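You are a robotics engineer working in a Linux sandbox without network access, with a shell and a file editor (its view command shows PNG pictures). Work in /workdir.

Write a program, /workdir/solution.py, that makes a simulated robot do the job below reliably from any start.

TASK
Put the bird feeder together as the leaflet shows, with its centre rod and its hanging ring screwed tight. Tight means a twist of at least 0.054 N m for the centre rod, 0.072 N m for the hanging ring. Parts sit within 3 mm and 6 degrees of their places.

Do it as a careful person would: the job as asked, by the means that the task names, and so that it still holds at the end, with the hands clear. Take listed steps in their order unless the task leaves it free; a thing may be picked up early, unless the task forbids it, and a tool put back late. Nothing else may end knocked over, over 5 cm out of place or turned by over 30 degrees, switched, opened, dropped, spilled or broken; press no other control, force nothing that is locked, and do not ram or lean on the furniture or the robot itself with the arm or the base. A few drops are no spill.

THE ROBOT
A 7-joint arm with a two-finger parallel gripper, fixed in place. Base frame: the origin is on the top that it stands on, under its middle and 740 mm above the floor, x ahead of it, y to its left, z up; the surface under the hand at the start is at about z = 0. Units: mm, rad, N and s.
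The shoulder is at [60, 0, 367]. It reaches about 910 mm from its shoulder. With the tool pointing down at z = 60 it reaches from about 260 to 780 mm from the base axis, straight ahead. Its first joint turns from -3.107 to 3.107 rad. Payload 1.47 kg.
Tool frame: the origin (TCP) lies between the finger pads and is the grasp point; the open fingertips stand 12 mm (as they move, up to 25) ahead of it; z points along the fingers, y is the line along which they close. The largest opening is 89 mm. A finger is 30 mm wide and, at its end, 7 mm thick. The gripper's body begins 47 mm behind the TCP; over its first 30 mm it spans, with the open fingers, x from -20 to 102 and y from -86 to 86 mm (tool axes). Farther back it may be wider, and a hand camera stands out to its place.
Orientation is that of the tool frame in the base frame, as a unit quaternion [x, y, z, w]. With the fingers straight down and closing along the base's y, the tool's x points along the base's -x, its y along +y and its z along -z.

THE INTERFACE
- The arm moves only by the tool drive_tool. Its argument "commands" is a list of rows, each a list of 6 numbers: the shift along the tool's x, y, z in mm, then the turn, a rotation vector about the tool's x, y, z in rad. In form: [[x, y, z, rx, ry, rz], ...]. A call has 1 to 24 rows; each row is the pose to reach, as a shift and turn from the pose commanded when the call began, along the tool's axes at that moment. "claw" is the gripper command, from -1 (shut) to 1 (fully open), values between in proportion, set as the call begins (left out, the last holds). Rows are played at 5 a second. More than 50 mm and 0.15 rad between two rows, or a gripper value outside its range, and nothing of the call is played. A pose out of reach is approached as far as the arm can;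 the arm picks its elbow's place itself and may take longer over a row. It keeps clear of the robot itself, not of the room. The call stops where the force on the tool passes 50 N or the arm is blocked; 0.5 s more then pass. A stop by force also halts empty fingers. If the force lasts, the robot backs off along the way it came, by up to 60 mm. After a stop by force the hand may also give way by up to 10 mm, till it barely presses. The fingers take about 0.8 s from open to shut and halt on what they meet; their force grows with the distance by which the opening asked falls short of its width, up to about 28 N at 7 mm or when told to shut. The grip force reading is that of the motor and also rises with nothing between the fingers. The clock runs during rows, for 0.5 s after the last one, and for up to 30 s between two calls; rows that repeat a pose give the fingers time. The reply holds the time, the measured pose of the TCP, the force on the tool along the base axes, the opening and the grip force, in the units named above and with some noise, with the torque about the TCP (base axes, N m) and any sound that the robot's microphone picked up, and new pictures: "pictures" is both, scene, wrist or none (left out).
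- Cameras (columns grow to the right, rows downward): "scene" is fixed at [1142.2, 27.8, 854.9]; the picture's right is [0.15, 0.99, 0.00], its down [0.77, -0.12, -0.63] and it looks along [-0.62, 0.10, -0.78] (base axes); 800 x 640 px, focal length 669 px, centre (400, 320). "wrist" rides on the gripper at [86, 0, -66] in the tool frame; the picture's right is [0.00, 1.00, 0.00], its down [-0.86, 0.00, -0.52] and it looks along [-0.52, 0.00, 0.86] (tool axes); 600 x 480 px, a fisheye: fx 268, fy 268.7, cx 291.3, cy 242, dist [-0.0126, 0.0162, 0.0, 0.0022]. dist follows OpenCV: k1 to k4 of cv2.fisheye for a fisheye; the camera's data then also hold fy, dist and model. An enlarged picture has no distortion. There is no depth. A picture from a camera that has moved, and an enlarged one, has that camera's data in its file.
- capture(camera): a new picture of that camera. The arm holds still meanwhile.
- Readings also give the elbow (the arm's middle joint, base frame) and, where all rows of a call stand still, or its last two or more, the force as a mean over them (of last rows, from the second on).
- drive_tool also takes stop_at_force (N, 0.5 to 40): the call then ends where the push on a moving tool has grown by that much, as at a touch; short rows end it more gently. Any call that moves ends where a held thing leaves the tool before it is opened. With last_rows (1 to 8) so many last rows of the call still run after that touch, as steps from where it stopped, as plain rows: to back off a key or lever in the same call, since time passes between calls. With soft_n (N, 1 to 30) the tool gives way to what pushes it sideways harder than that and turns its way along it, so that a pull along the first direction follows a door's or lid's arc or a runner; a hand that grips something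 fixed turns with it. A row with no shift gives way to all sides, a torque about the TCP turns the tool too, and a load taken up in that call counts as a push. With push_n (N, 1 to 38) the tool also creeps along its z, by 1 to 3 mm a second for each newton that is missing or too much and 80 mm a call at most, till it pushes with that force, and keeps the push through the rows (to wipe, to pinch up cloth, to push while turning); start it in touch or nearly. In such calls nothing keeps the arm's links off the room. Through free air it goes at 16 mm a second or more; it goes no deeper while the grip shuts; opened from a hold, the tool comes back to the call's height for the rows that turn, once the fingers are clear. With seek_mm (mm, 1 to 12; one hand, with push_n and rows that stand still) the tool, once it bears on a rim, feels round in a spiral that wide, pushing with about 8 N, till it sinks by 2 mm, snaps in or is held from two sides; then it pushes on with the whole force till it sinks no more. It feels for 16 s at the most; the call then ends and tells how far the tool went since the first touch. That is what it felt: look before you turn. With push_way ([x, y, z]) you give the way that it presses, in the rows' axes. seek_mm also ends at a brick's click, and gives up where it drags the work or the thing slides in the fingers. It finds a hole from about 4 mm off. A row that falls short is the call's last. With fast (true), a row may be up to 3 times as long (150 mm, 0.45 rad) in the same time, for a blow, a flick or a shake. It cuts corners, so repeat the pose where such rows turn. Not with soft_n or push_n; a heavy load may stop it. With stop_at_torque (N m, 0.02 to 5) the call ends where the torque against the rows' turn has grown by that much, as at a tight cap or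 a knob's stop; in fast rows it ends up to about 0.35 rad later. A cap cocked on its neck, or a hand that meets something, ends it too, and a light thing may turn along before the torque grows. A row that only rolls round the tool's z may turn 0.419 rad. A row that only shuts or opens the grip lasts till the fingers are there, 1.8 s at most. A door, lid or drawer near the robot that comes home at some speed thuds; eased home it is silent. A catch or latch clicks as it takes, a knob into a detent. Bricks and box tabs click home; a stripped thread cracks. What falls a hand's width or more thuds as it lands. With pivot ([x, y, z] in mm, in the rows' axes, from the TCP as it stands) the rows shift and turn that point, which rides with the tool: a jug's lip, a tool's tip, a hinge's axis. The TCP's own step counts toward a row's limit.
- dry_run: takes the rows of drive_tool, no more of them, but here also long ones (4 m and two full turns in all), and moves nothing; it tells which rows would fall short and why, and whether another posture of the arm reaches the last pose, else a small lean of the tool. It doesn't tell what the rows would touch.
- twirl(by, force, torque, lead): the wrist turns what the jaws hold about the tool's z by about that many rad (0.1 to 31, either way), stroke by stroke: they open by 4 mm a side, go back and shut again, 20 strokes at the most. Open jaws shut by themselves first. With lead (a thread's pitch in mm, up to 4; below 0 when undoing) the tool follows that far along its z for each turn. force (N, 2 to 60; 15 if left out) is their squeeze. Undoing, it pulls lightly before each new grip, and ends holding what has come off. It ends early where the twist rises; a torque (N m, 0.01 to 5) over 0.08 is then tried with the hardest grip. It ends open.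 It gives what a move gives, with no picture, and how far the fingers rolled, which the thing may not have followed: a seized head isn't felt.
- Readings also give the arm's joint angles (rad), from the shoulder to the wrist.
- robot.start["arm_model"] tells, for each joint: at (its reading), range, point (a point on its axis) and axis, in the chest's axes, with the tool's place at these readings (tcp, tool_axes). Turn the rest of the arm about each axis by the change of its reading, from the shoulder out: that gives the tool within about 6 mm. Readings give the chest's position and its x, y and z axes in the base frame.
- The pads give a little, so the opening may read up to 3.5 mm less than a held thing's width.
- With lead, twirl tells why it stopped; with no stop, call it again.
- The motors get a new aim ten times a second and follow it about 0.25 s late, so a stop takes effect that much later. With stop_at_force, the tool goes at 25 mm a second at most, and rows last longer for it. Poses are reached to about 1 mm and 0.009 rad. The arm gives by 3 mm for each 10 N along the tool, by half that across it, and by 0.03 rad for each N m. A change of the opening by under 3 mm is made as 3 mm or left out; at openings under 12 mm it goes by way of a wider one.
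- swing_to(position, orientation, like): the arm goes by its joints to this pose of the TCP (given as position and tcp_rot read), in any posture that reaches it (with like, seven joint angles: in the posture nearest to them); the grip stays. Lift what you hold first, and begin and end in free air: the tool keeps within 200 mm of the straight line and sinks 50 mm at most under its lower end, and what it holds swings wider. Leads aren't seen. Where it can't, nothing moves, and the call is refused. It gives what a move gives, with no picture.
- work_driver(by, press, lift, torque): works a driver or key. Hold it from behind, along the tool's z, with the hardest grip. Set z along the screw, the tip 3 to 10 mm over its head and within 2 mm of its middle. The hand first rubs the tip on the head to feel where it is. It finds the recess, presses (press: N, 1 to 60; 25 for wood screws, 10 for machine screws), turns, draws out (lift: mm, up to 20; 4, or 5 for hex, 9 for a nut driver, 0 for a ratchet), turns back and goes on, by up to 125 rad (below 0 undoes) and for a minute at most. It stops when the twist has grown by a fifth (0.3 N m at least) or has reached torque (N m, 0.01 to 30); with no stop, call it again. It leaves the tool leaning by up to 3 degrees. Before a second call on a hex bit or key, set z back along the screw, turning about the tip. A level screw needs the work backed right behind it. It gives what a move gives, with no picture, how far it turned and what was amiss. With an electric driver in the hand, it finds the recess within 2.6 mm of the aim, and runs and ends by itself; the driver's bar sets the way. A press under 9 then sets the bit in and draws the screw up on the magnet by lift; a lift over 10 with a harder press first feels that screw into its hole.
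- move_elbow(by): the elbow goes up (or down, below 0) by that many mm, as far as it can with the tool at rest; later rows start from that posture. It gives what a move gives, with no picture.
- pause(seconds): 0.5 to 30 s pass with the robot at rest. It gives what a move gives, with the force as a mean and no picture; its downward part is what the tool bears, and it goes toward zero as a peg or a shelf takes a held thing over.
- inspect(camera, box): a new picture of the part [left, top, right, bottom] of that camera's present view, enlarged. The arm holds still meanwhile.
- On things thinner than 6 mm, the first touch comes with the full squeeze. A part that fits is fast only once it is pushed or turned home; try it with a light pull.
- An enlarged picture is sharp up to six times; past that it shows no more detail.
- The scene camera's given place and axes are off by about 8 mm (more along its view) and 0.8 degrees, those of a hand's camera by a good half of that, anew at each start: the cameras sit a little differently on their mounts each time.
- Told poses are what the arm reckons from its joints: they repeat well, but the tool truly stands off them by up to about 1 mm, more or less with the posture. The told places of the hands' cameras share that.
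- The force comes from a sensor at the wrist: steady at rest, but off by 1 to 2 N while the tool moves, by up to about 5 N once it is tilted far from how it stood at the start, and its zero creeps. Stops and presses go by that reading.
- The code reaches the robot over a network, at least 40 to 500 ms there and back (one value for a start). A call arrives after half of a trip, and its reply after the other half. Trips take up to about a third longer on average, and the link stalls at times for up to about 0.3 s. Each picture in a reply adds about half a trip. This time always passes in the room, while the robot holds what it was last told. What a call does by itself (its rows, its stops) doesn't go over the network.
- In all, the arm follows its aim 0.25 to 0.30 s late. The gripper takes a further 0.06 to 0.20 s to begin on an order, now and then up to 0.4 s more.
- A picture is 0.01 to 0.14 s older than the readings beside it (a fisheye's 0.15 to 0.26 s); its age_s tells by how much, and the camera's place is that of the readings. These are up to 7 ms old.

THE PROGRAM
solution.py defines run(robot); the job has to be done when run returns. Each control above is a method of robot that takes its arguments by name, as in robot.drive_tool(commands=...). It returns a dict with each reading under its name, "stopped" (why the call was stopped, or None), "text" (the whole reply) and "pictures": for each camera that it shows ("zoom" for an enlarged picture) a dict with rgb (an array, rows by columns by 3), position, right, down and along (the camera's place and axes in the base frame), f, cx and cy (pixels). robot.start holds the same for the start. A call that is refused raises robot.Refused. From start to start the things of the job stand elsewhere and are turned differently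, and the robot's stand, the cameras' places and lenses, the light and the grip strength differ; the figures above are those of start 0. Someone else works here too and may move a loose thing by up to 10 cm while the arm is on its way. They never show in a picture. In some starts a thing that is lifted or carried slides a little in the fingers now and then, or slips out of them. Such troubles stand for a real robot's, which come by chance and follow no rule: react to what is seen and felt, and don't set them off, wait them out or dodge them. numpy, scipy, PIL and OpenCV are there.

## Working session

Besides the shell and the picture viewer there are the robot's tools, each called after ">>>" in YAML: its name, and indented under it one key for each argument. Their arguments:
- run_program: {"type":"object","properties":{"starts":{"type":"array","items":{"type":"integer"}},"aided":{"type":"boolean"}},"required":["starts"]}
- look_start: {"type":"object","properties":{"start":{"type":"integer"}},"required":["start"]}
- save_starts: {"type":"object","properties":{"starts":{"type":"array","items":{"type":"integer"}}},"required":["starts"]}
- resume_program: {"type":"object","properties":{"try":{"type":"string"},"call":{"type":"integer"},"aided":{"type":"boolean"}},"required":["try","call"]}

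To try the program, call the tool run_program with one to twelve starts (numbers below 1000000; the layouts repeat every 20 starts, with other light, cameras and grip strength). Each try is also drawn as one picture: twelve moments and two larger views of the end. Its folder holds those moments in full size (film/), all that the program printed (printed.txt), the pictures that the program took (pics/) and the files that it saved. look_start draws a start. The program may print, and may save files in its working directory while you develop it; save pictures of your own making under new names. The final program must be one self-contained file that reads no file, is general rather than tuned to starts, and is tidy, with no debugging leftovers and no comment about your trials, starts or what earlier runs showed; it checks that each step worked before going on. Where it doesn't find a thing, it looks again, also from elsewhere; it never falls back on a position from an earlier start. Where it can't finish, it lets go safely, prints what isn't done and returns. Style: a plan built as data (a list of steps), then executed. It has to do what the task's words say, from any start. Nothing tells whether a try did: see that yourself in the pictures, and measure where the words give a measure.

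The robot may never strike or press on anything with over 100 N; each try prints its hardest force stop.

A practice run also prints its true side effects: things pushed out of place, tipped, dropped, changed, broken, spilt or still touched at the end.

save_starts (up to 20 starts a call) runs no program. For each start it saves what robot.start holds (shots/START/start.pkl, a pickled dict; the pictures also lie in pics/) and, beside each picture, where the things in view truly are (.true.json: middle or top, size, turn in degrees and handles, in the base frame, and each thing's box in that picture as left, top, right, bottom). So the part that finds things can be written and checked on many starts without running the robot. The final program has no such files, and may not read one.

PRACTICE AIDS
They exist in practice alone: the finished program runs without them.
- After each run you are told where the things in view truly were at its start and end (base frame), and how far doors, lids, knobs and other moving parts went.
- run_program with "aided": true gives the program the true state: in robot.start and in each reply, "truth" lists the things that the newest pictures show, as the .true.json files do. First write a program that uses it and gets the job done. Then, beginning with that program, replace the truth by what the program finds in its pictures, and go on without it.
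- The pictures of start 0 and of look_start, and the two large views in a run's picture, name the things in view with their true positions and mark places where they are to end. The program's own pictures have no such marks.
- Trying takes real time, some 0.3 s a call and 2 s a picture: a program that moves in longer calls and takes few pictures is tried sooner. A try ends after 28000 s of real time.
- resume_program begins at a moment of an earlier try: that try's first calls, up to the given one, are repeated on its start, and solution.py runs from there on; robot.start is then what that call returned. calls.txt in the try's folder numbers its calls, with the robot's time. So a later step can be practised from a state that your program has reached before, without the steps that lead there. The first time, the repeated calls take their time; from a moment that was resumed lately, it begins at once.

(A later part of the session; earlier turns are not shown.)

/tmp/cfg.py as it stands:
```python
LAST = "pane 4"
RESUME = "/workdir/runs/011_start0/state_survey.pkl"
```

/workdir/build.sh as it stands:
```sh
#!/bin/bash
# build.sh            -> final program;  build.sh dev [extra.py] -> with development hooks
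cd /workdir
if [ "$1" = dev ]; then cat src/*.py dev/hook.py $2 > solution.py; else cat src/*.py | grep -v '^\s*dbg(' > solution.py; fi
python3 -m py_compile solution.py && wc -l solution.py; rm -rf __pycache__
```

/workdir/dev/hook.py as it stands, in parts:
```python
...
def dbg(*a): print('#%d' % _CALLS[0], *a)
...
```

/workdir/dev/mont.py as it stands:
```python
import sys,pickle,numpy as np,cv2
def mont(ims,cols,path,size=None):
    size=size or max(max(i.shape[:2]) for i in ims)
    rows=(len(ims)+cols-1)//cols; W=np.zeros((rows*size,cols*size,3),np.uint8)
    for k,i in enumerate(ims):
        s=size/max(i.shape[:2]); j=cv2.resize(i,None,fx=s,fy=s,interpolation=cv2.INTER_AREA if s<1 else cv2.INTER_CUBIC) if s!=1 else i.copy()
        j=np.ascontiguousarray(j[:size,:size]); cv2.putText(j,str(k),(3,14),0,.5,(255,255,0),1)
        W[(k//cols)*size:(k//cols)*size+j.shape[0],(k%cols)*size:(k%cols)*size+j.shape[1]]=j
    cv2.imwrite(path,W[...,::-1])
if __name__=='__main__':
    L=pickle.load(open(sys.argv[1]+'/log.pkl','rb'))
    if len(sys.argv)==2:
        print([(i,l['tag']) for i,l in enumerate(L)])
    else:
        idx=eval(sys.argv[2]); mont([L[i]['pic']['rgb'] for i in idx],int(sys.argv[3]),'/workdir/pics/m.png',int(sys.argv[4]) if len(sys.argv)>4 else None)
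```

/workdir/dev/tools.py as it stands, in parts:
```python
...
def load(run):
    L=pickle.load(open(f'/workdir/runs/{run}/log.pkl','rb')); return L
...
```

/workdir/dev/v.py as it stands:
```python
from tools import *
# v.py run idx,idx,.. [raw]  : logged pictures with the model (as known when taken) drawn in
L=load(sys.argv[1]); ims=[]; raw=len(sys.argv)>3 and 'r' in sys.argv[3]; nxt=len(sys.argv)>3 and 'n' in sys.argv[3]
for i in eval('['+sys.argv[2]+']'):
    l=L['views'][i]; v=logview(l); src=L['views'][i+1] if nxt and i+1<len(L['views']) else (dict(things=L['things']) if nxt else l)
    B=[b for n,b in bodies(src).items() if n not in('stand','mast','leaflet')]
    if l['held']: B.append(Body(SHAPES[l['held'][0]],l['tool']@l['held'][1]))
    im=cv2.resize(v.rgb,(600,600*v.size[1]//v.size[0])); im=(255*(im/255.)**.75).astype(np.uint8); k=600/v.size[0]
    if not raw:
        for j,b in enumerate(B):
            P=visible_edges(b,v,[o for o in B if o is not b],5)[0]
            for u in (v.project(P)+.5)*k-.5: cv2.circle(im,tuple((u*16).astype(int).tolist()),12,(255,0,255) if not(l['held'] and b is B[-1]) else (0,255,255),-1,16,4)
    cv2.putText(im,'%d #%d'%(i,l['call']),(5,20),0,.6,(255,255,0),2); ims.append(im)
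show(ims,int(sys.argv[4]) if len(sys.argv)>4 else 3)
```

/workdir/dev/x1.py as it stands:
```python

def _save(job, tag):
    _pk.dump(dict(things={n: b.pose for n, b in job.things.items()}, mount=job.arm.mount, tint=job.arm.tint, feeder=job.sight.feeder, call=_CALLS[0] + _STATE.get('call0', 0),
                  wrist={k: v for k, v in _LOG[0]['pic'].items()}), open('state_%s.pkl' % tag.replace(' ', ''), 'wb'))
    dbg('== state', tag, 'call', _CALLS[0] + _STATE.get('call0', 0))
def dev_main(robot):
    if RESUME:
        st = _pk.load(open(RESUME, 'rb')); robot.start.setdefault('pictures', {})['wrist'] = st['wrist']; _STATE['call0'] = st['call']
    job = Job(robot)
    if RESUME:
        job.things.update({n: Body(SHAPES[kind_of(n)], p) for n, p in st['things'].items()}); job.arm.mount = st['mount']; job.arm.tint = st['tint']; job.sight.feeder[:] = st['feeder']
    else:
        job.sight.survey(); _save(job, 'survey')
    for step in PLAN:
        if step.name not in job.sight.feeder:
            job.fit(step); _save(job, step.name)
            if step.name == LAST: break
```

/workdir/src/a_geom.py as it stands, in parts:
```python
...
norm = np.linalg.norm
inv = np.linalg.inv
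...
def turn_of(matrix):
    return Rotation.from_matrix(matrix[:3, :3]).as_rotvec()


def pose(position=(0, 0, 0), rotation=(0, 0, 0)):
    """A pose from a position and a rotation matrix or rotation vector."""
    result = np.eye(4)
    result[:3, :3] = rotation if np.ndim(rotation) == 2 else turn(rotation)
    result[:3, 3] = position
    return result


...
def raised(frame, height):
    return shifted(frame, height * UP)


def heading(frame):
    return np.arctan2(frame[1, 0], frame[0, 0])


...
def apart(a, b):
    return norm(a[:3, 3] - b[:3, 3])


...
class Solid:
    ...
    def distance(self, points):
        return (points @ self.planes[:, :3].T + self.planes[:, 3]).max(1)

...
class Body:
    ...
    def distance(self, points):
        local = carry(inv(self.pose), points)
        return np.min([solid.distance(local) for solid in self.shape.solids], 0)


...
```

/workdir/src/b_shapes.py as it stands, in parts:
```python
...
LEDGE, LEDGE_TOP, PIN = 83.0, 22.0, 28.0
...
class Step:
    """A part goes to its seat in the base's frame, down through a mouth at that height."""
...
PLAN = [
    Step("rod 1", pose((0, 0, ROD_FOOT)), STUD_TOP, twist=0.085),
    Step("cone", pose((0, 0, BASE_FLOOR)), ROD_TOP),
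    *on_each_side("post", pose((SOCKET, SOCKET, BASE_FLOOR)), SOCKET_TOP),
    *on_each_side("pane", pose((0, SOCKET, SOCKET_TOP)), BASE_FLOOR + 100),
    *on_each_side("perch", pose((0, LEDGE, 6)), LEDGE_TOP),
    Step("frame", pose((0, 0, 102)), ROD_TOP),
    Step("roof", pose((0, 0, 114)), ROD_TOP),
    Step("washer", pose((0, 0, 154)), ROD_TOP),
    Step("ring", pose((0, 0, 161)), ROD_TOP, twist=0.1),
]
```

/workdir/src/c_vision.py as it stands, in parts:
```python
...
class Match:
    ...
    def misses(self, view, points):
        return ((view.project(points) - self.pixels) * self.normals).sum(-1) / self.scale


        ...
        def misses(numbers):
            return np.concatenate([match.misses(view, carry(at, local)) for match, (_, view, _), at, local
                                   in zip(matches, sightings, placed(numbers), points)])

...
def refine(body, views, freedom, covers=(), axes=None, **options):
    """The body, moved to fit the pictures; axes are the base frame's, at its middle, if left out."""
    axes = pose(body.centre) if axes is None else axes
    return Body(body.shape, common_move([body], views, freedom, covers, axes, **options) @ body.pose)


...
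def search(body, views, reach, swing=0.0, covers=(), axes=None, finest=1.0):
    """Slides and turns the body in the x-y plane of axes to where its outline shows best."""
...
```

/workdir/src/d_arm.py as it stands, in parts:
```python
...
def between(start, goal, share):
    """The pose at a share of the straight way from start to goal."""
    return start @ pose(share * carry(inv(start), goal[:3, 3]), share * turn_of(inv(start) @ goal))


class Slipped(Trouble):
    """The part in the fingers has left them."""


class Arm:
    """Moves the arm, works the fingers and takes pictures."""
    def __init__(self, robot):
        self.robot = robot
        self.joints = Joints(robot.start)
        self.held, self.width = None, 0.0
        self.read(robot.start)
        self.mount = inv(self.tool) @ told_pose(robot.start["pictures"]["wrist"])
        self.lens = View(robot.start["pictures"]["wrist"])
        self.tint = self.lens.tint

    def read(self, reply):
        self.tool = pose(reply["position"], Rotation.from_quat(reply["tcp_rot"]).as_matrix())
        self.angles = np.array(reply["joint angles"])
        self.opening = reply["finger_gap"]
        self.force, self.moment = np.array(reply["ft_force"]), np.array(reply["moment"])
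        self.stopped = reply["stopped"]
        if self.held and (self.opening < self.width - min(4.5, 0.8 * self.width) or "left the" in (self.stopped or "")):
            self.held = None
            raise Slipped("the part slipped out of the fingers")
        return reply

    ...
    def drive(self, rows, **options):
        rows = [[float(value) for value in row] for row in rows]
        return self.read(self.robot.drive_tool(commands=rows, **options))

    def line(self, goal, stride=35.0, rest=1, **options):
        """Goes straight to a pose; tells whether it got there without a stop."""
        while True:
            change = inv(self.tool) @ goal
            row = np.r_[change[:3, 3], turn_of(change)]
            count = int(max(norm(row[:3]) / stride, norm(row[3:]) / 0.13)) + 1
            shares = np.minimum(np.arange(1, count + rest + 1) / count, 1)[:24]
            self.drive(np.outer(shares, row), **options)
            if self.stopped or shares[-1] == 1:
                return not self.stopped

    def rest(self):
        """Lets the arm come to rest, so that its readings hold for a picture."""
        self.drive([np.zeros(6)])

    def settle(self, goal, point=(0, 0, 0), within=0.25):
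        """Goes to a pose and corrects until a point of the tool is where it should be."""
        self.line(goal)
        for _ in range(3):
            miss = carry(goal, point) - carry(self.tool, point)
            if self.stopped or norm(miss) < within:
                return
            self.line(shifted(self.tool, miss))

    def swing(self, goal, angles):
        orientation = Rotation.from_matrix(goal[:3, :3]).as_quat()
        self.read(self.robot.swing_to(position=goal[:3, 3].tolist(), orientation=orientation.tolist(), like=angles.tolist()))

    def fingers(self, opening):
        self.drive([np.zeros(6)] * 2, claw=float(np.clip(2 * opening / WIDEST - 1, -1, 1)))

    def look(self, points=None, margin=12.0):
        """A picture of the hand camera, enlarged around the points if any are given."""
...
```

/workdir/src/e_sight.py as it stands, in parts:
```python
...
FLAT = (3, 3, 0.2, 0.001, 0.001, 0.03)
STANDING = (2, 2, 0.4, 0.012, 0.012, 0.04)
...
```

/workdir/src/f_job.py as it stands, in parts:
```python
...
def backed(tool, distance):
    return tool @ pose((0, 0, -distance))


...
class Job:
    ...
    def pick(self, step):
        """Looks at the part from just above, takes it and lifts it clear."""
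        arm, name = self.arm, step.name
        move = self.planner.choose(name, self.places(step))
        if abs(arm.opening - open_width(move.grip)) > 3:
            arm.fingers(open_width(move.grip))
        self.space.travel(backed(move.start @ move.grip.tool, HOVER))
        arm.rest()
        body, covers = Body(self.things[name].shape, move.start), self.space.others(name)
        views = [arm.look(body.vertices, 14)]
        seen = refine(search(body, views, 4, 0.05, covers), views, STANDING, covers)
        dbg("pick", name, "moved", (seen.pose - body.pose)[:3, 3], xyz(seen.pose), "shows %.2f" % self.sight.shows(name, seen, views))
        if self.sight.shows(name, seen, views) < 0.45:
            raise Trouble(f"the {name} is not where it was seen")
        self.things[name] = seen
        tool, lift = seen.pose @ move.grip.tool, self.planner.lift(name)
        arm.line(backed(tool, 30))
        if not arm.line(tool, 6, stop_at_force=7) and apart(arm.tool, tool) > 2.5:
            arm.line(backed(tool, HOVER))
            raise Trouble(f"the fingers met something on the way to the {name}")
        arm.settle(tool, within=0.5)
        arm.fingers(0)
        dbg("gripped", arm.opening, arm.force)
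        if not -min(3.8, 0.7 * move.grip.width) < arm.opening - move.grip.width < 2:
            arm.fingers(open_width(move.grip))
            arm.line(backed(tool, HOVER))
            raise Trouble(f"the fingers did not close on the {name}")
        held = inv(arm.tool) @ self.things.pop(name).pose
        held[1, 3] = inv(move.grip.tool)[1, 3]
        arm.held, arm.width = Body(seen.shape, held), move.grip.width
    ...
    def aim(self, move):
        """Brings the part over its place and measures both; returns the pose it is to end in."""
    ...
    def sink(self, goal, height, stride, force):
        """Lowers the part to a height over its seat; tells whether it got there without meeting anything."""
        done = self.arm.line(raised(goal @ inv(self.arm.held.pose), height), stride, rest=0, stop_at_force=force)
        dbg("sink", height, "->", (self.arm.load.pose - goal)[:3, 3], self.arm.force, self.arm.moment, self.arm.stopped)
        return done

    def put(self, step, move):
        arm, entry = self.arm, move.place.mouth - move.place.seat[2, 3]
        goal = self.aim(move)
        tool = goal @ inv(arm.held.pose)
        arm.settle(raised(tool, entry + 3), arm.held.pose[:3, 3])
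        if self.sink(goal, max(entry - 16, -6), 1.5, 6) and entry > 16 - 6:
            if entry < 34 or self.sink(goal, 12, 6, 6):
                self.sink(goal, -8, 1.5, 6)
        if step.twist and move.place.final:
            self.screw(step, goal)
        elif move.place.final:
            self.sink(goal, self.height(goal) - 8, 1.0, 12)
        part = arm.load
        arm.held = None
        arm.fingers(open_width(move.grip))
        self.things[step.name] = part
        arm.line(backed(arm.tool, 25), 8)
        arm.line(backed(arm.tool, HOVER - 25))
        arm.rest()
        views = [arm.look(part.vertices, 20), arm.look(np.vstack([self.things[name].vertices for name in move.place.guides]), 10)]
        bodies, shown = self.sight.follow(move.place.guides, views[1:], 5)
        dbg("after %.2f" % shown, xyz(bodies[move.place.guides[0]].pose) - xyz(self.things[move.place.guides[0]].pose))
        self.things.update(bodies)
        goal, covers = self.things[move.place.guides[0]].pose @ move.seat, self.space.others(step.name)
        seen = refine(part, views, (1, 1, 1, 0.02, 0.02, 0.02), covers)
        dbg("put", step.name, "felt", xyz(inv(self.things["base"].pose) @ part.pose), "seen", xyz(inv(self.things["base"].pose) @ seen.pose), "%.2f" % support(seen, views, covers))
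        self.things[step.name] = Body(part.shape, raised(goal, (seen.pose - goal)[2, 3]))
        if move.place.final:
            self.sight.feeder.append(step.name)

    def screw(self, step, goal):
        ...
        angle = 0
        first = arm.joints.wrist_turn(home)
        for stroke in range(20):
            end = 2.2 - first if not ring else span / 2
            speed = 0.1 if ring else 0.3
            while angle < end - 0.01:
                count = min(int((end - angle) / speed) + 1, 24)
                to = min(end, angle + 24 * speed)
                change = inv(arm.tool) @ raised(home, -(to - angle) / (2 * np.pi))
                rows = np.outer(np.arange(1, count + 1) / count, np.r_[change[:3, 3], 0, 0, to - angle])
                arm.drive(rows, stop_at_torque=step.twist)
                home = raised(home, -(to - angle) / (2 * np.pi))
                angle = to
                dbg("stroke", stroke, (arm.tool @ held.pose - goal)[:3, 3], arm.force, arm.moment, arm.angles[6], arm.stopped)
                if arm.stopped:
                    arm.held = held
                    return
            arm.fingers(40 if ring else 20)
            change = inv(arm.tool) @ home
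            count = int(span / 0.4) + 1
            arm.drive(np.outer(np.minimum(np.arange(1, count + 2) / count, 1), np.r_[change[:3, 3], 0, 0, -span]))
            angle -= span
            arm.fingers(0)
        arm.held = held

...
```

```bash
cd /workdir
python3 - <<'E'
p='src/d_arm.py'; s=open(p).read()
s=s.replace('''        self.read(robot.start)
        self.mount''','''        self.read(robot.start)
        self.aim = self.tool
        self.mount''')
s=s.replace('''    def read(self, reply):
        self.tool = pose(reply["position"], Rotation.from_quat(reply["tcp_rot"]).as_matrix())
''','''    def read(self, reply, way=()):
        """Takes in a reply. Rows count from the commanded pose, the aim: it is kept track of along their way."""
        self.tool = pose(reply["position"], Rotation.from_quat(reply["tcp_rot"]).as_matrix())
        if reply["stopped"]:
            way = [between(a, b, share) for a, b in zip(way, way[1:]) for share in np.linspace(0, 1, 21)]
            way = sorted(way, key=lambda at: -distance(at, self.tool))
        close = way and distance(way[-1], self.tool) < 6
        self.aim = between(way[-1], self.tool, 0.15) if close else self.tool
''')
s=s.replace("        self.aim = self.tool\n        self.mount","        self.mount")
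s=s.replace('''        return self.read(self.robot.drive_tool(commands=rows, **options))''','''        way = [self.aim] + [self.aim @ pose(row[:3], row[3:]) for row in rows]
        return self.read(self.robot.drive_tool(commands=rows, **options), way)''')
s=s.replace("change = inv(self.tool) @ goal","change = inv(self.aim) @ goal")
a=s.index("    def settle("); b=s.index("    def swing(")
s=s[:a]+s[b:]
s=s.replace('''        self.read(self.robot.swing_to(position=goal[:3, 3].tolist(), orientation=orientation.tolist(), like=angles.tolist()))''','''        self.read(self.robot.swing_to(position=goal[:3, 3].tolist(), orientation=orientation.tolist(), like=angles.tolist()), [goal])''')
s=s.replace('''class Slipped(''','''def distance(a, b):
    """How unlike two poses are, with a turn counted 100 mm out from its axis."""
    return apart(a, b) + 100 * norm(turn_of(inv(a) @ b))


class Slipped(''')
open(p,'w').write(s)
p='src/f_job.py'; s=open(p).read()
s=s.replace("        arm.settle(tool, within=0.5)\n","")
s=s.replace("arm.settle(raised(tool, entry + 3), arm.held.pose[:3, 3])","arm.line(raised(tool, entry + 3), 6)")
s=s.replace("seen = refine(search(body, views, 4, 0.05, covers), views, STANDING, covers)","seen = refine(search(body, views, 4, 0.05, covers), views, FLAT, covers)")
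s=s.replace("change = inv(arm.tool) @ raised(home","change = inv(arm.aim) @ raised(home").replace("change = inv(arm.tool) @ home","change = inv(arm.aim) @ home")
s=s.replace("self.arm.force, self.arm.moment, self.arm.stopped)","self.arm.force, 'STOP' if self.arm.stopped else '')").replace("arm.angles[6], arm.stopped)","arm.angles[6], (arm.stopped or '')[:50])")
open(p,'w').write(s)
p='dev/x1.py'; s=open(p).read()
s=s.replace('''job.sight.feeder[:] = st['feeder']
''','''job.sight.feeder[:] = st['feeder']
        b = job.things['base']; b.pose = pose(b.pose[:3, 3] * (1, 1, 0), (0, 0, heading(b.pose)))
        for step in PLAN:
            if step.name in st['feeder']: job.things[step.name].pose = b.pose @ step.seat
''')
open(p,'w').write(s)
E
grep -n "sink\"" src/f_job.py; ./b "washer" 012_start0/state_pane4.pkl
```

```text
179:        dbg("sink", height, "->", (self.arm.load.pose - goal)[:3, 3], self.arm.force, 'STOP' if self.arm.stopped else '')
1643 solution.py
```

>>> resume_program:
  try: "012_start0"
  call: 365

```text
start 0: the program ran to its end; ended at 892 s after 159 calls; force stops 0; side effects: none; picture: runs/014_start0/film.png
truly, at the start (base frame, mm): feeder base middle [503.0, 42.0, 13.0], turned 139.0 degrees; seed cone middle [729.0, -30.0, 21.0], turned 133.0 degrees; grooved post middle [431.0, 255.0, 54.0], turned 135.0 degrees; clear pane middle [160.0, 221.0, 44.0], turned 135.0 degrees; perch middle [258.0, 124.0, 25.0], turned 135.0 degrees; grooved post middle [397.0, 289.0, 54.0], turned 135.0 degrees; clear pane middle [194.0, 255.0, 44.0], turned 135.0 degrees; perch middle [291.0, 157.0, 25.0], turned 135.0 degrees; grooved post middle [363.0, 323.0, 54.0], turned 135.0 degrees; clear pane middle [227.0, 288.0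, 44.0], turned 135.0 degrees; perch middle [325.0, 190.0, 25.0], turned 135.0 degrees; grooved post middle [329.0, 356.0, 54.0], turned 135.0 degrees; clear pane middle [260.0, 321.0, 44.0], turned 135.0 degrees; perch middle [358.0, 224.0, 25.0], turned 135.0 degrees; top frame middle [815.0, -130.0, 16.0], turned 133.0 degrees; copper roof middle [640.0, -154.0, 24.0], turned 133.0 degrees
truly, at the end (base frame, mm): feeder base middle [503.0, 44.0, 13.0], turned 136.0 degrees; grooved post middle [559.0, 45.0, 58.0], turned 136.0 degrees; clear pane middle [531.0, 16.0, 66.0], turned 46.0 degrees; perch middle [562.0, -14.0, 29.0], turned 46.0 degrees; grooved post middle [502.0, 101.0, 58.0], turned 136.0 degrees; perch middle [444.0, -16.0, 29.0], turned -44.0 degrees; perch middle [443.0, 102.0, 29.0], turned -135.0 degrees; grooved post middle [503.0, -13.0, 58.0], turned 45.0 degrees; clear pane middle [531.0, 72.0, 66.0], turned -44.0 degrees; perch middle [561.0, 103.0, 29.0], turned 136.0 degrees; copper roof middle [502.0, 44.0, 136.0], turned 157.0 degrees; rain washer middle [503.0, 44.0, 159.0], turned 139.0 degrees; centre rod middle [503.0, 44.0, 94.0], turned 83.0 degrees; hanging ring middle [696.0, -273.0, 26.0], turned 133.0 degrees; feeder leaflet middle [348.0, -225.0, 133.0], turned 143.0 degrees; pane tray middle [291.0, 253.0, 15.0], turned 135.0 degrees
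.98  0.16] seen [83.83  0.14 12.52 90.09  1.71] 0.23
#90 == state perch 4 call 455
#90 choose frame cost 0.66 final True pick [ 820.38 -130.39   45.16   -2.23  164.62] put [507.5   44.44 142.58   0.71 164.94]
#94 pick frame moved [-0.09 -0.21  0.29] [ 815.8  -130.28    4.64  -47.14    0.42] shows 1.00
#97 gripped 22.0 [-0.9 -0.7  2.7]
#98 lifted [-0.3 -1.   0.3]
#101 load [0.96 0.97] [array([ 0.44,  0.1 , -0.18, -0.12, -0.09,  0.39])]
#102 guides 0.64 [-0.1  -0.17 -2.06 -0.09 -0.01]
#104 sink 56.0 -> [ 0.5   0.2  55.83] [ 0.  -1.1  0.1] 
#105 sink 12 -> [ 0.23  0.05 12.39] [ 0.3 -1.6  0.5] 
#106 sink -8 -> [1.33 0.22 1.99] [-0.1 -1.1  0.9] STOP
#107 sink -6.014202949804954 -> [0.23 0.25 1.89] [ 0.  -1.1  1.1] STOP
#113 after 0.72 [ 0.02 -0.41 -1.8   0.13 -0.04]
#113 put frame felt [ -0.31   0.74 105.68  -0.52   0.19] seen [ -0.31   0.59 106.02  -0.07   0.1 ] 0.94
#113 == state frame call 478
#113 choose roof cost 0.00 final True pick [ 640.49 -154.08   55.19  -20.99  179.8 ] put [502.74  43.73 160.8    0.74 179.98]
#118 pick roof moved [-0.31 -0.35  0.15] [ 640.01 -154.4     4.46  -22.01    0.21] shows 0.86
#121 gripped 24.1 [-0.4 -0.6  1.6]
#122 lifted [-0.3 -0.7 -0.8]
#126 load [0.87 0.87] [array([ 0.72, -0.2 , -0.13,  0.03, -0.  , -0.  ])]
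#127 guides 0.81 [-0.33 -0.2  -1.25  0.14  0.04]
#129 sink 44.0 -> [-0.13  0.09 43.68] [ 0.  -0.9 -0.3] 
#130 sink 12 -> [-0.03  0.19 11.68] [ 0.  -1.  -0.4] 
#131 sink -8 -> [ 0.17 -0.11  7.78] [ 0.  -1.   0.9] STOP
#132 sink -0.21500246814609625 -> [ 0.67 -0.01  7.78] [-0.3 -1.1  1.1] STOP
#138 after 0.83 [-0.04 -0.67 -0.19 -0.12  0.11]
#138 put roof felt [  0.22   0.76 121.98  44.96   0.17] seen [  0.07   0.33 121.85  44.96   0.32] 0.86
#138 == state roof call 503
#138 choose washer cost 0.50 final True pick [ 761.79 -217.8    33.18  -10.71  164.6 ] put [508.93  43.46 177.54   0.8  165.04]
#142 pick washer moved [ 0.13 -0.8   0.11] [ 755.77 -217.9     4.2    -4.98    1.02] shows 0.75
#145 gripped 27.3 [ 0.1 -1.2  1.4]
#146 lifted [ 0.1 -0.9  0.7]
#149 load [0.83 0.78] [array([-1.35,  1.55,  0.09,  0.23,  0.21,  1.24])]
#150 guides 0.84 [ 0.    0.48 -0.21  0.11  0.09]
#152 sink 4.0 -> [ 0.56  0.33 10.13] [-0.4 -0.9  1.3] STOP
#153 sink 2.133017712381701 -> [0.66 0.33 9.73] [-0.4 -0.7  1.4] STOP
#159 after 0.50 [ 0.2  -0.89 -1.85  0.63 -0.01]
#159 put washer felt [ -0.55   1.16 165.58  44.23   0.05] seen [  0.4    1.6  168.63  44.23   2.2 ] 0.94
#159 == state washer call 524
calls 159 pictures 36 real 439 s cpu 23 s
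```

```bash
cd /workdir; cut -c1-135 runs/014_start0/printed.txt | grep -v "lifted\|state" | head -44; grep  "heard" runs/014_start0/calls.log | sed 's/ .*heard/ heard/' | cut -c1-60; cd dev; timeout 100 python3 v.py 014_start0 "1,2,3,21,22,24,31,32,34" n
```

```text
#0 choose perch 1 cost 1.14 final True pick [361.8  228.03  56.26 -45.03 159.92] put [564.88 107.19  57.9  -44.67 160.  ]
#5 pick perch 1 moved [-0.38 -0.44 -0.14] [357.28 223.45   4.22 -45.06   0.08] shows 0.98
#8 gripped 11.9 [-0.1 -0.3  0.3]
#13 load [0.89 0.91] [array([-0.23,  0.56, -0.54,  0.03, -0.12, -0.11])]
#14 guides 0.76 [ 0.01 -0.17  0.17  0.08  0.06]
#16 sink 0.0 -> [ 0.43  0.05 15.31] [-0.6 -0.4  0.2] STOP
#17 sink 7.313754880790814 -> [ 0.49  0.01 15.02] [-0.2 -0.1  0. ] STOP
#23 after 0.76 [ 0.03 -0.12 -0.02  0.11  0.04]
#23 put perch 1 felt [ 0.4  83.45 20.95  0.07  0.14] seen [ 0.63 83.13 20.69 -0.06  1.52] 0.40
#23 choose perch 2 cost 1.46 final True pick [328.55 194.81  56.32 -45.03 159.92] put [439.07 105.91  58.03  45.52 159.99]
#26 pick perch 2 moved [-0.03 -0.68 -0.11] [324.38 189.98   4.32 -45.08   0.08] shows 0.99
#29 gripped 11.9 [-0.1 -0.3  0. ]
#34 load [0.86 0.85] [array([-0.4 ,  0.26, -0.58, -0.15,  0.06, -0.28])]
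#35 guides 0.66 [ 0.53 -0.27 -0.5  -0.01 -0.03]
#37 sink 0.0 -> [-0.16  0.04  2.33] [-0.3 -0.8  0.9] STOP
#38 sink -5.6683657821002305 -> [-0.16  0.04  2.33] [-0.2 -0.8  0.7] STOP
#44 after 0.71 [-0.04  0.44  0.33 -0.14  0.05]
#44 put perch 2 felt [-82.82  -0.57   7.95  90.16   0.09] seen [-83.55   1.03   8.58  90.14   1.17] 0.99
#44 choose perch 3 cost 1.84 final True pick [295.3  161.6   56.39 134.97 159.92] put [440.56 -19.36  57.7  -44.63 159.88]
#47 pick perch 3 moved [ 0.3  -0.05 -0.09] [291.46 157.4    4.41 135.05   0.08] shows 1.00
#50 gripped 11.9 [-0.2 -0.2  0.3]
#56 load [0.95 0.94] [array([-0.16,  0.43, -0.52,  1.03, -0.25, -0.31])]
#57 guides 0.70 [-0.07 -0.03  0.33 -0.07  0.03]
#59 sink 0.0 -> [-0.02  0.09 14.26] [-0.4 -1.2  0.5] STOP
#60 sink 6.261921521938113 -> [0.12 0.16 6.38] [ 0.1 -0.8  0.9] 
#66 after 0.70 [-0.03  0.23 -0.46 -0.17 -0.03]
#66 put perch 3 felt [  0.39 -82.94  12.76   0.22   0.05] seen [  0.11 -83.74  12.87   0.04   1.35] 0.38
#66 choose perch 4 cost 1.37 final True pick [263.2  129.53  55.76 134.97 153.92] put [566.96 -19.77  56.94  45.13 153.93]
#71 pick perch 4 moved [ 0.28 -0.17 -0.13] [258.19 124.06   4.43 135.03   0.08] shows 1.00
#74 gripped 11.5 [-0.3 -0.5  0.4]
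#80 load [0.9 0.9] [array([-0.32,  0.33, -0.38,  1.08, -0.12, -0.37])]
#81 guides 0.67 [0.03 0.22 0.53 0.28 0.09]
#83 sink 0.0 -> [ 0.54 -0.34 14.84] [-0.8 -0.6  0.8] STOP
#84 sink 6.841925878606098 -> [0.34 0.16 6.84] [-0.7 -0.7  0.5] 
#90 after 0.71 [-0.03 -0.05 -0.59  0.29 -0.14]
#90 put perch 4 felt [83.14  0.01 13.13 89.98  0.16] seen [83.83  0.14 12.52 90.09  1.71] 0.23
#90 choose frame cost 0.66 final True pick [ 820.38 -130.39   45.16   -2.23  164.62] put [507.5   44.44 142.58   0.71 164.94]
#94 pick frame moved [-0.09 -0.21  0.29] [ 815.8  -130.28    4.64  -47.14    0.42] shows 1.00
#97 gripped 22.0 [-0.9 -0.7  2.7]
#101 load [0.96 0.97] [array([ 0.44,  0.1 , -0.18, -0.12, -0.09,  0.39])]
#102 guides 0.64 [-0.1  -0.17 -2.06 -0.09 -0.01]
#104 sink 56.0 -> [ 0.5   0.2  55.83] [ 0.  -1.1  0.1] 
#105 sink 12 -> [ 0.23  0.05 12.39] [ 0.3 -1.6  0.5] 
#106 sink -8 -> [1.33 0.22 1.99] [-0.1 -1.1  0.9] STOP
```

View /workdir/pics/m.png

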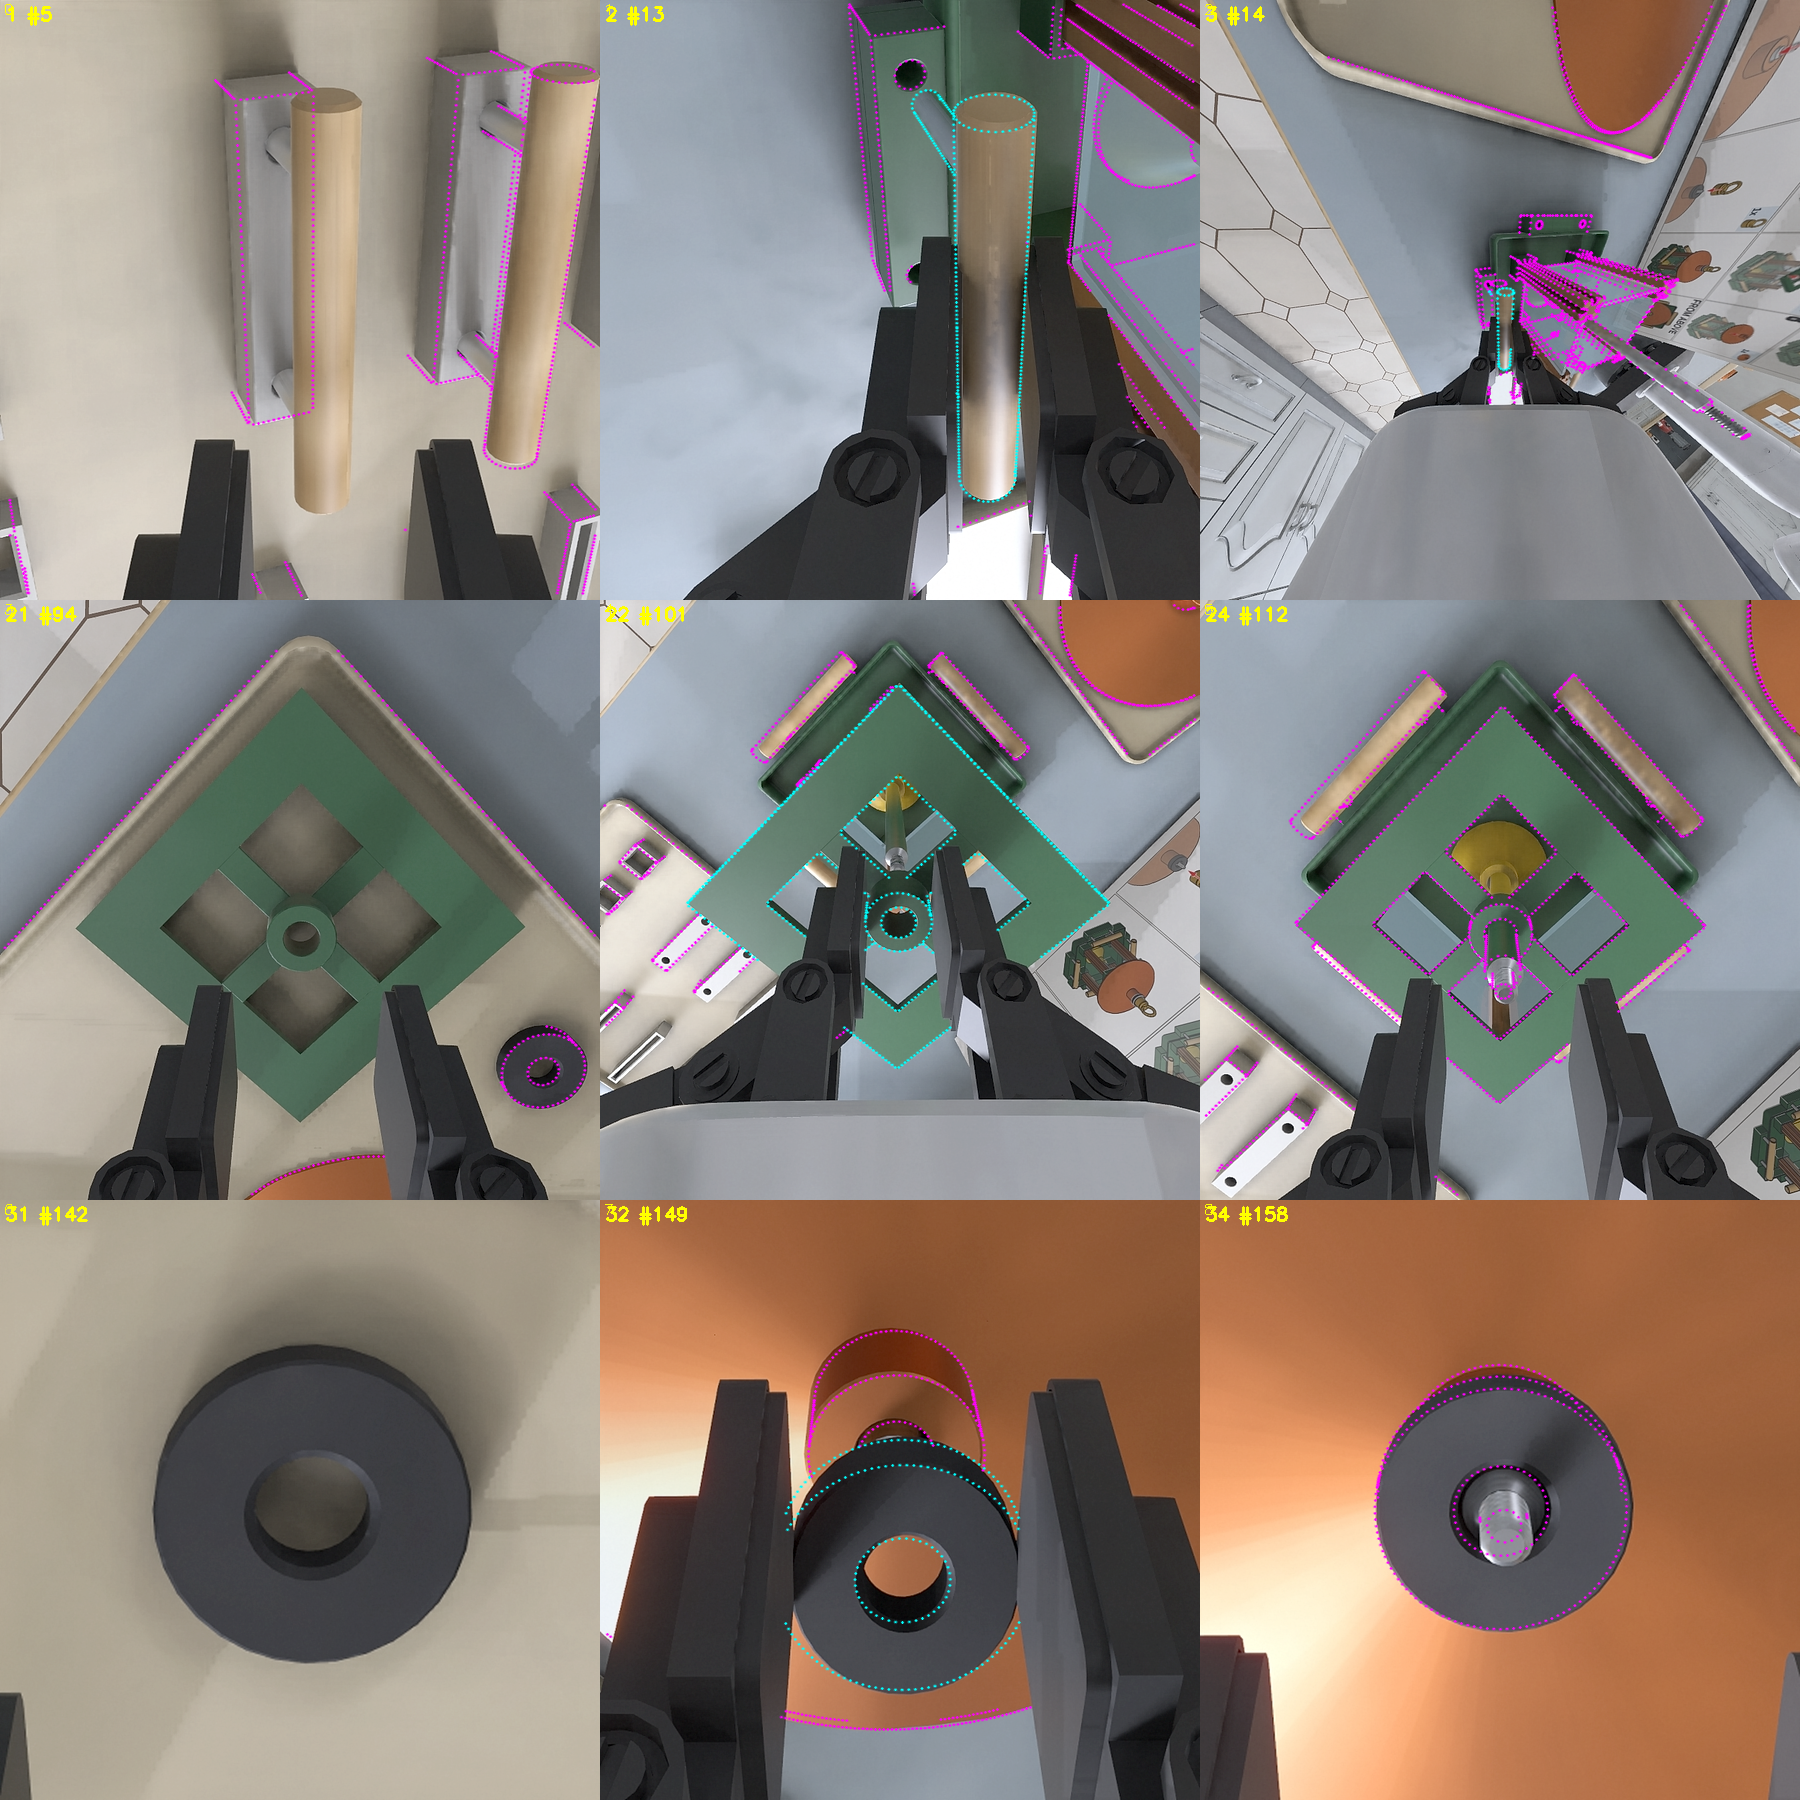

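```bash
cd /workdir
cd dev; timeout 100 python3 - <<'E'
from tools import *
seen={}
for r in ('011_start0','012_start0','010_start1','010_start4'):
    for l in load(r)['views']:
        T=l.get('truth') or []
        if isinstance(T,dict): T=T.get('things',[])
        for t in T:
            if t['name'] not in seen: seen[t['name']]=t; print({k:v for k,v in t.items() if k!='box'})
E
```

```text
{'name': 'feeder base', 'centre': [503.0, 42.0, 13.0], 'size': [182.0, 182.0, 26.0], 'yaw': 139.0, 'tilt': 0, 'foot_top_z': [0.0, 26.0]}
{'name': 'seed cone', 'centre': [729.0, -30.0, 21.0], 'size': [54.0, 51.0, 34.0], 'yaw': 133.0, 'tilt': 0, 'foot_top_z': [4.0, 38.0]}
{'name': 'grooved post', 'centre': [431.0, 255.0, 54.0], 'size': [16.0, 16.0, 100.0], 'yaw': 135.0, 'tilt': 0, 'foot_top_z': [4.0, 104.0]}
{'name': 'clear pane', 'centre': [160.0, 221.0, 44.0], 'size': [71.0, 3.0, 80.0], 'yaw': 135.0, 'tilt': 0, 'foot_top_z': [4.0, 84.0]}
{'name': 'perch', 'centre': [258.0, 124.0, 25.0], 'size': [88.0, 12.0, 42.0], 'yaw': 135.0, 'tilt': 0, 'foot_top_z': [4.0, 46.0]}
{'name': 'top frame', 'centre': [815.0, -130.0, 16.0], 'size': [105.0, 105.0, 23.0], 'yaw': 133.0, 'tilt': 0, 'foot_top_z': [4.0, 27.0]}
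{'name': 'copper roof', 'centre': [640.0, -154.0, 24.0], 'size': [156.0, 156.0, 40.0], 'yaw': 133.0, 'tilt': 0, 'foot_top_z': [4.0, 44.0]}
```

```bash
cd /workdir; python3 - <<'E'
p='src/b_shapes.py'; s=open(p).read()
s=s.replace('pose((0, LEDGE, 6))','pose((0, LEDGE, 8))').replace('(0, 0, 114)','(0, 0, 116)').replace('(0, 0, 154)','(0, 0, 156)').replace('(0, 0, 161)','(0, 0, 162)')
open(p,'w').write(s)
E
cat > dev/x2.py <<'E'
_fit = Job.fit
def fit(self, step):
    arm = self.arm
    def tr(): 
        for t in _STATE.get('truth') or []:
            if t['name'] in ('hanging ring', 'rain washer', 'centre rod', 'feeder base', 'top frame', 'feeder leaflet') or 'tray' in t['name']: print('   ', {k: v for k, v in t.items() if k not in ('box',)})
    arm.rest(); arm.look(self.things['washer'].vertices); tr()
    move = self.pick(step); goal = self.aim(move)
    tool = goal @ inv(arm.held.pose); arm.line(raised(tool, 15), 6)
    self.sink(goal, -3, 1.5, 5)
    self.screw(Step('ring', step.seat, 0, 0.06), goal)
    arm.held, held = None, arm.held
    for k in range(14):
        arm.drive([[0, 0, 0, 0, 0, 0.04]] * 4)
        dbg('more', k, arm.moment, arm.force, arm.angles[6], arm.opening)
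        if abs(arm.moment[2]) > 0.3: break
    arm.fingers(40); dbg(arm.moment)
    arm.line(backed(arm.tool, 60)); arm.rest(); arm.look(self.things['washer'].vertices, 40); arm.look(); tr()
    self.sight.feeder.append('ring')
Job.fit = fit
E
printf 'LAST = "ring"\nRESUME = "/workdir/runs/014_start0/state_washer.pkl"\n' > /tmp/cfg.py; ./build.sh dev "dev/x1.py /tmp/cfg.py dev/x2.py"
```

```text
1663 solution.py
```

>>> resume_program:
  try: "014_start0"
  call: 524
  aided: true

```text
start 0: the program ran to its end; ended at 1153 s after 96 calls; force stops 0; side effects: none; picture: runs/015_start0/film.png
truly, at the start (base frame, mm): feeder base middle [503.0, 42.0, 13.0], turned 139.0 degrees; seed cone middle [729.0, -30.0, 21.0], turned 133.0 degrees; grooved post middle [431.0, 255.0, 54.0], turned 135.0 degrees; clear pane middle [160.0, 221.0, 44.0], turned 135.0 degrees; perch middle [258.0, 124.0, 25.0], turned 135.0 degrees; grooved post middle [397.0, 289.0, 54.0], turned 135.0 degrees; clear pane middle [194.0, 255.0, 44.0], turned 135.0 degrees; perch middle [291.0, 157.0, 25.0], turned 135.0 degrees; grooved post middle [363.0, 323.0, 54.0], turned 135.0 degrees; clear pane middle [227.0, 288.0, 44.0], turned 135.0 degrees; perch middle [325.0, 190.0, 25.0], turned 135.0 degrees; grooved post middle [329.0, 356.0, 54.0], turned 135.0 degrees; clear pane middle [260.0, 321.0, 44.0], turned 135.0 degrees; perch middle [358.0, 224.0, 25.0], turned 135.0 degrees; top frame middle [815.0, -130.0, 16.0], turned 133.0 degrees; copper roof middle [640.0, -154.0, 24.0], turned 133.0 degrees
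truly, at the end (base frame, mm): feeder base middle [503.0, 44.0, 13.0], turned 136.0 degrees; grooved post middle [559.0, 45.0, 58.0], turned 136.0 degrees; clear pane middle [531.0, 17.0, 66.0], turned 46.0 degrees; perch middle [562.0, -13.0, 29.0], turned 46.0 degrees; grooved post middle [502.0, 101.0, 58.0], turned 136.0 degrees; perch middle [445.0, -16.0, 29.0], turned -44.0 degrees; perch middle [443.0, 102.0, 29.0], turned -134.0 degrees; grooved post middle [504.0, -12.0, 58.0], turned 46.0 degrees; clear pane middle [531.0, 73.0, 66.0], turned -44.0 degrees; perch middle [561.0, 104.0, 29.0], turned 136.0 degrees; top frame middle [503.0, 45.0, 112.0], turned 136.0 degrees; copper roof middle [503.0, 44.0, 136.0], turned 158.0 degrees; rain washer middle [503.0, 44.0, 159.0], turned 139.0 degrees; hanging ring middle [503.0, 44.0, 185.0], turned 26.0 degrees; feeder leaflet middle [348.0, -225.0, 133.0], turned 143.0 degrees; roof tray middle [711.0, -143.0, 6.0], turned 133.0 degrees
22 0.77 3.55] [ 1.4 -0.5  0.9] [ 0.09  0.28 -0.03] 1.775 
#47 stroke 6 [0.77 0.94 3.45] [ 2.1 -0.4  0.6] [0.15 0.3  0.01] 2.506 
#51 stroke 7 [0.09 0.63 3.75] [ 1.2 -0.4  1. ] [-0.14  0.3  -0.02] 1.768 
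#52 stroke 7 [0.66 0.87 3.65] [ 1.6 -0.6  0.9] [0.15 0.47 0.  ] 2.512 
#56 stroke 8 [0.02 0.37 3.05] [ 1.3 -0.6  1. ] [-0.08  0.3  -0.03] 1.766 
#57 stroke 8 [0.5  0.9  2.95] [ 1.5 -0.4  0.7] [ 0.06  0.39 -0.02] 2.505 
#61 stroke 9 [-0.21  0.17  2.24] [ 1.4 -0.5  0.8] [-0.1   0.22 -0.02] 1.768 
#62 stroke 9 [0.31 0.55 2.15] [ 0.3 -0.3  0.6] [ 0.12  0.45 -0.01] 2.51 
#66 stroke 10 [ 0.02 -0.13  1.55] [ 0.5 -3.8  1.2] [-0.05  0.31 -0.01] 1.77 
#67 stroke 10 [0.19 0.3  1.45] [-1.9 -1.7  1.8] [ 0.07  0.51 -0.03] 2.51 
#71 stroke 11 [-0.21 -0.03  1.04] [ 0.3 -2.6  1.3] [-0.12  0.27 -0.01] 1.772 
#72 stroke 11 [0.07 0.54 0.95] [-0.2 -0.6  0.6] [0.15 0.44 0.  ] 2.506 
#76 stroke 12 [-0.11  0.67  0.84] [ 1.  -0.3  1. ] [0.07 0.15 0.  ] 1.772 
#77 stroke 12 [0.21 0.9  0.74] [1.1 0.1 0.8] [ 0.2   0.18 -0.04] 2.271 stopped in row 6: the torque grew by the amount as
#78 more 0 [0.16 0.14 0.01] [ 0.8 -0.6  1.3] 2.302 5.6
#79 more 1 [0.18 0.27 0.03] [ 1.  -1.1  1.2] 2.342 5.6
#80 more 2 [0.11 0.27 0.03] [ 1.1 -0.8  1.2] 2.386 5.6
#81 more 3 [0.15 0.29 0.02] [ 1.3 -1.1  1.1] 2.426 5.6
#82 more 4 [0.13 0.3  0.03] [ 1.3 -0.9  1.1] 2.471 5.6
#83 more 5 [0.13 0.28 0.02] [ 1.2 -1.   1.1] 2.508 5.9
#84 more 6 [0.17 0.27 0.02] [ 1.1 -1.2  0.9] 2.545 5.9
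#85 more 7 [0.16 0.39 0.04] [ 1.3 -1.4  1.3] 2.595 5.9
#86 more 8 [0.19 0.28 0.05] [ 1.1 -1.3  1. ] 2.634 5.9
#87 more 9 [0.2  0.31 0.04] [ 1.3 -1.3  0.9] 2.672 5.9
#88 more 10 [0.19 0.28 0.04] [ 1.2 -1.2  0.9] 2.707 5.9
#89 more 11 [0.17 0.25 0.05] [ 1.2 -1.1  1.3] 2.752 5.9
#90 more 12 [0.2  0.29 0.04] [ 1.2 -1.4  0.7] 2.784 5.9
#91 more 13 [0.21 0.41 0.06] [ 1.4 -1.1  1.3] 2.829 5.9
#92 [ 0.1  -0.02  0.  ]
    {'name': 'feeder base', 'centre': [503.0, 44.0, 13.0], 'size': [182.0, 182.0, 26.0], 'yaw': 136.0, 'tilt': 0, 'foot_top_z': [0.0, 26.0]}
    {'name': 'top frame', 'centre': [503.0, 45.0, 112.0], 'size': [105.0, 105.0, 23.0], 'yaw': 136.0, 'tilt': 0, 'foot_top_z': [101.0, 124.0]}
    {'name': 'rain washer', 'centre': [503.0, 44.0, 159.0], 'size': [31.0, 31.0, 7.0], 'yaw': 139.0, 'tilt': 0, 'foot_top_z': [156.0, 163.0]}
    {'name': 'centre rod', 'centre': [503.0, 44.0, 94.0], 'size': [10.0, 10.0, 160.0], 'yaw': 83.0, 'tilt': 0, 'foot_top_z': [14.0, 174.0]}
#96 == state ring call 620
calls 96 pictures 7 real 819 s cpu 4 s
```

```bash
cd /workdir; cut -c1-175 runs/015_start0/printed.txt | head -28;  grep  "heard" runs/015_start0/calls.log | sed 's/ .*heard/ heard/' | cut -c1-60; cd dev; timeout 100 python3 v.py 015_start0 "2,3,5" 
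```

```text
    {'name': 'feeder base', 'centre': [503.0, 44.0, 13.0], 'size': [182.0, 182.0, 26.0], 'yaw': 136.0, 'tilt': 0, 'foot_top_z': [0.0, 26.0]}
    {'name': 'top frame', 'centre': [503.0, 44.0, 112.0], 'size': [105.0, 105.0, 23.0], 'yaw': 136.0, 'tilt': 0, 'foot_top_z': [101.0, 124.0]}
#2 choose ring cost 0.09 final True pick [ 696.2  -272.66   48.41  -48.28  179.74] put [502.64  42.44 207.61 -43.5  180.  ]
#6 pick ring moved [-0.33 -1.01  0.06] [ 696.08 -273.64    2.85  -47.01    0.26] shows 0.92
#9 gripped 5.6 [ 0.1 -0.9  0.8]
#10 lifted [ 0.  -0.8  0.1]
#13 load [0.91 0.88] [array([-0.  ,  0.28, -0.58, -0.08, -1.  ,  2.77])]
#14 guides 0.81 [-0.26  1.6   0.73 -0.69  0.21]
#16 sink -3 -> [-0.21  0.25  8.05] [-0.3 -0.7  0.6] STOP
#17 stroke 0 [0.93 0.84 7.36] [-2.2 -0.3  0.8] [ 0.12  0.16 -0.01] 2.512 
#21 stroke 1 [-0.38  0.07  6.35] [-0.1 -1.9  1.1] [-0.08  0.31 -0.01] 1.772 
#22 stroke 1 [0.14 0.48 6.25] [-2.3 -1.4  1.8] [ 0.08  0.52 -0.02] 2.513 
#26 stroke 2 [-0.34 -0.59  6.05] [ 0.1 -3.4  1.4] [-0.09  0.31  0.  ] 1.777 
#27 stroke 2 [-0.41 -0.04  5.95] [-1.9 -3.5  2.7] [ 0.02  0.5  -0.01] 2.519 
#31 stroke 3 [ 0.06 -0.29  5.25] [ 0.7 -3.4  0.6] [-0.1   0.24  0.  ] 1.772 
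#32 stroke 3 [0.61 0.35 5.05] [-1.4 -4.3  1.3] [ 0.03  0.52 -0.01] 2.517 
#36 stroke 4 [0.32 0.57 5.35] [ 1.  -0.4  1. ] [0.11 0.25 0.  ] 1.773 
#37 stroke 4 [0.73 0.94 5.25] [ 1.7 -0.7  1. ] [ 0.06  0.44 -0.01] 2.503 
#41 stroke 5 [ 0.62 -0.    4.55] [ 1.  -3.1  1.3] [-0.13  0.34 -0.01] 1.77 
#42 stroke 5 [0.9  0.8  4.45] [-0.6 -0.9  1.8] [0.04 0.43 0.  ] 2.505 
#46 stroke 6 [0.22 0.77 3.55] [ 1.4 -0.5  0.9] [ 0.09  0.28 -0.03] 1.775 
#47 stroke 6 [0.77 0.94 3.45] [ 2.1 -0.4  0.6] [0.15 0.3  0.01] 2.506 
#51 stroke 7 [0.09 0.63 3.75] [ 1.2 -0.4  1. ] [-0.14  0.3  -0.02] 1.768 
#52 stroke 7 [0.66 0.87 3.65] [ 1.6 -0.6  0.9] [0.15 0.47 0.  ] 2.512 
#56 stroke 8 [0.02 0.37 3.05] [ 1.3 -0.6  1. ] [-0.08  0.3  -0.03] 1.766 
#57 stroke 8 [0.5  0.9  2.95] [ 1.5 -0.4  0.7] [ 0.06  0.39 -0.02] 2.505 
#61 stroke 9 [-0.21  0.17  2.24] [ 1.4 -0.5  0.8] [-0.1   0.22 -0.02] 1.768 
#62 stroke 9 [0.31 0.55 2.15] [ 0.3 -0.3  0.6] [ 0.12  0.45 -0.01] 2.51 
```

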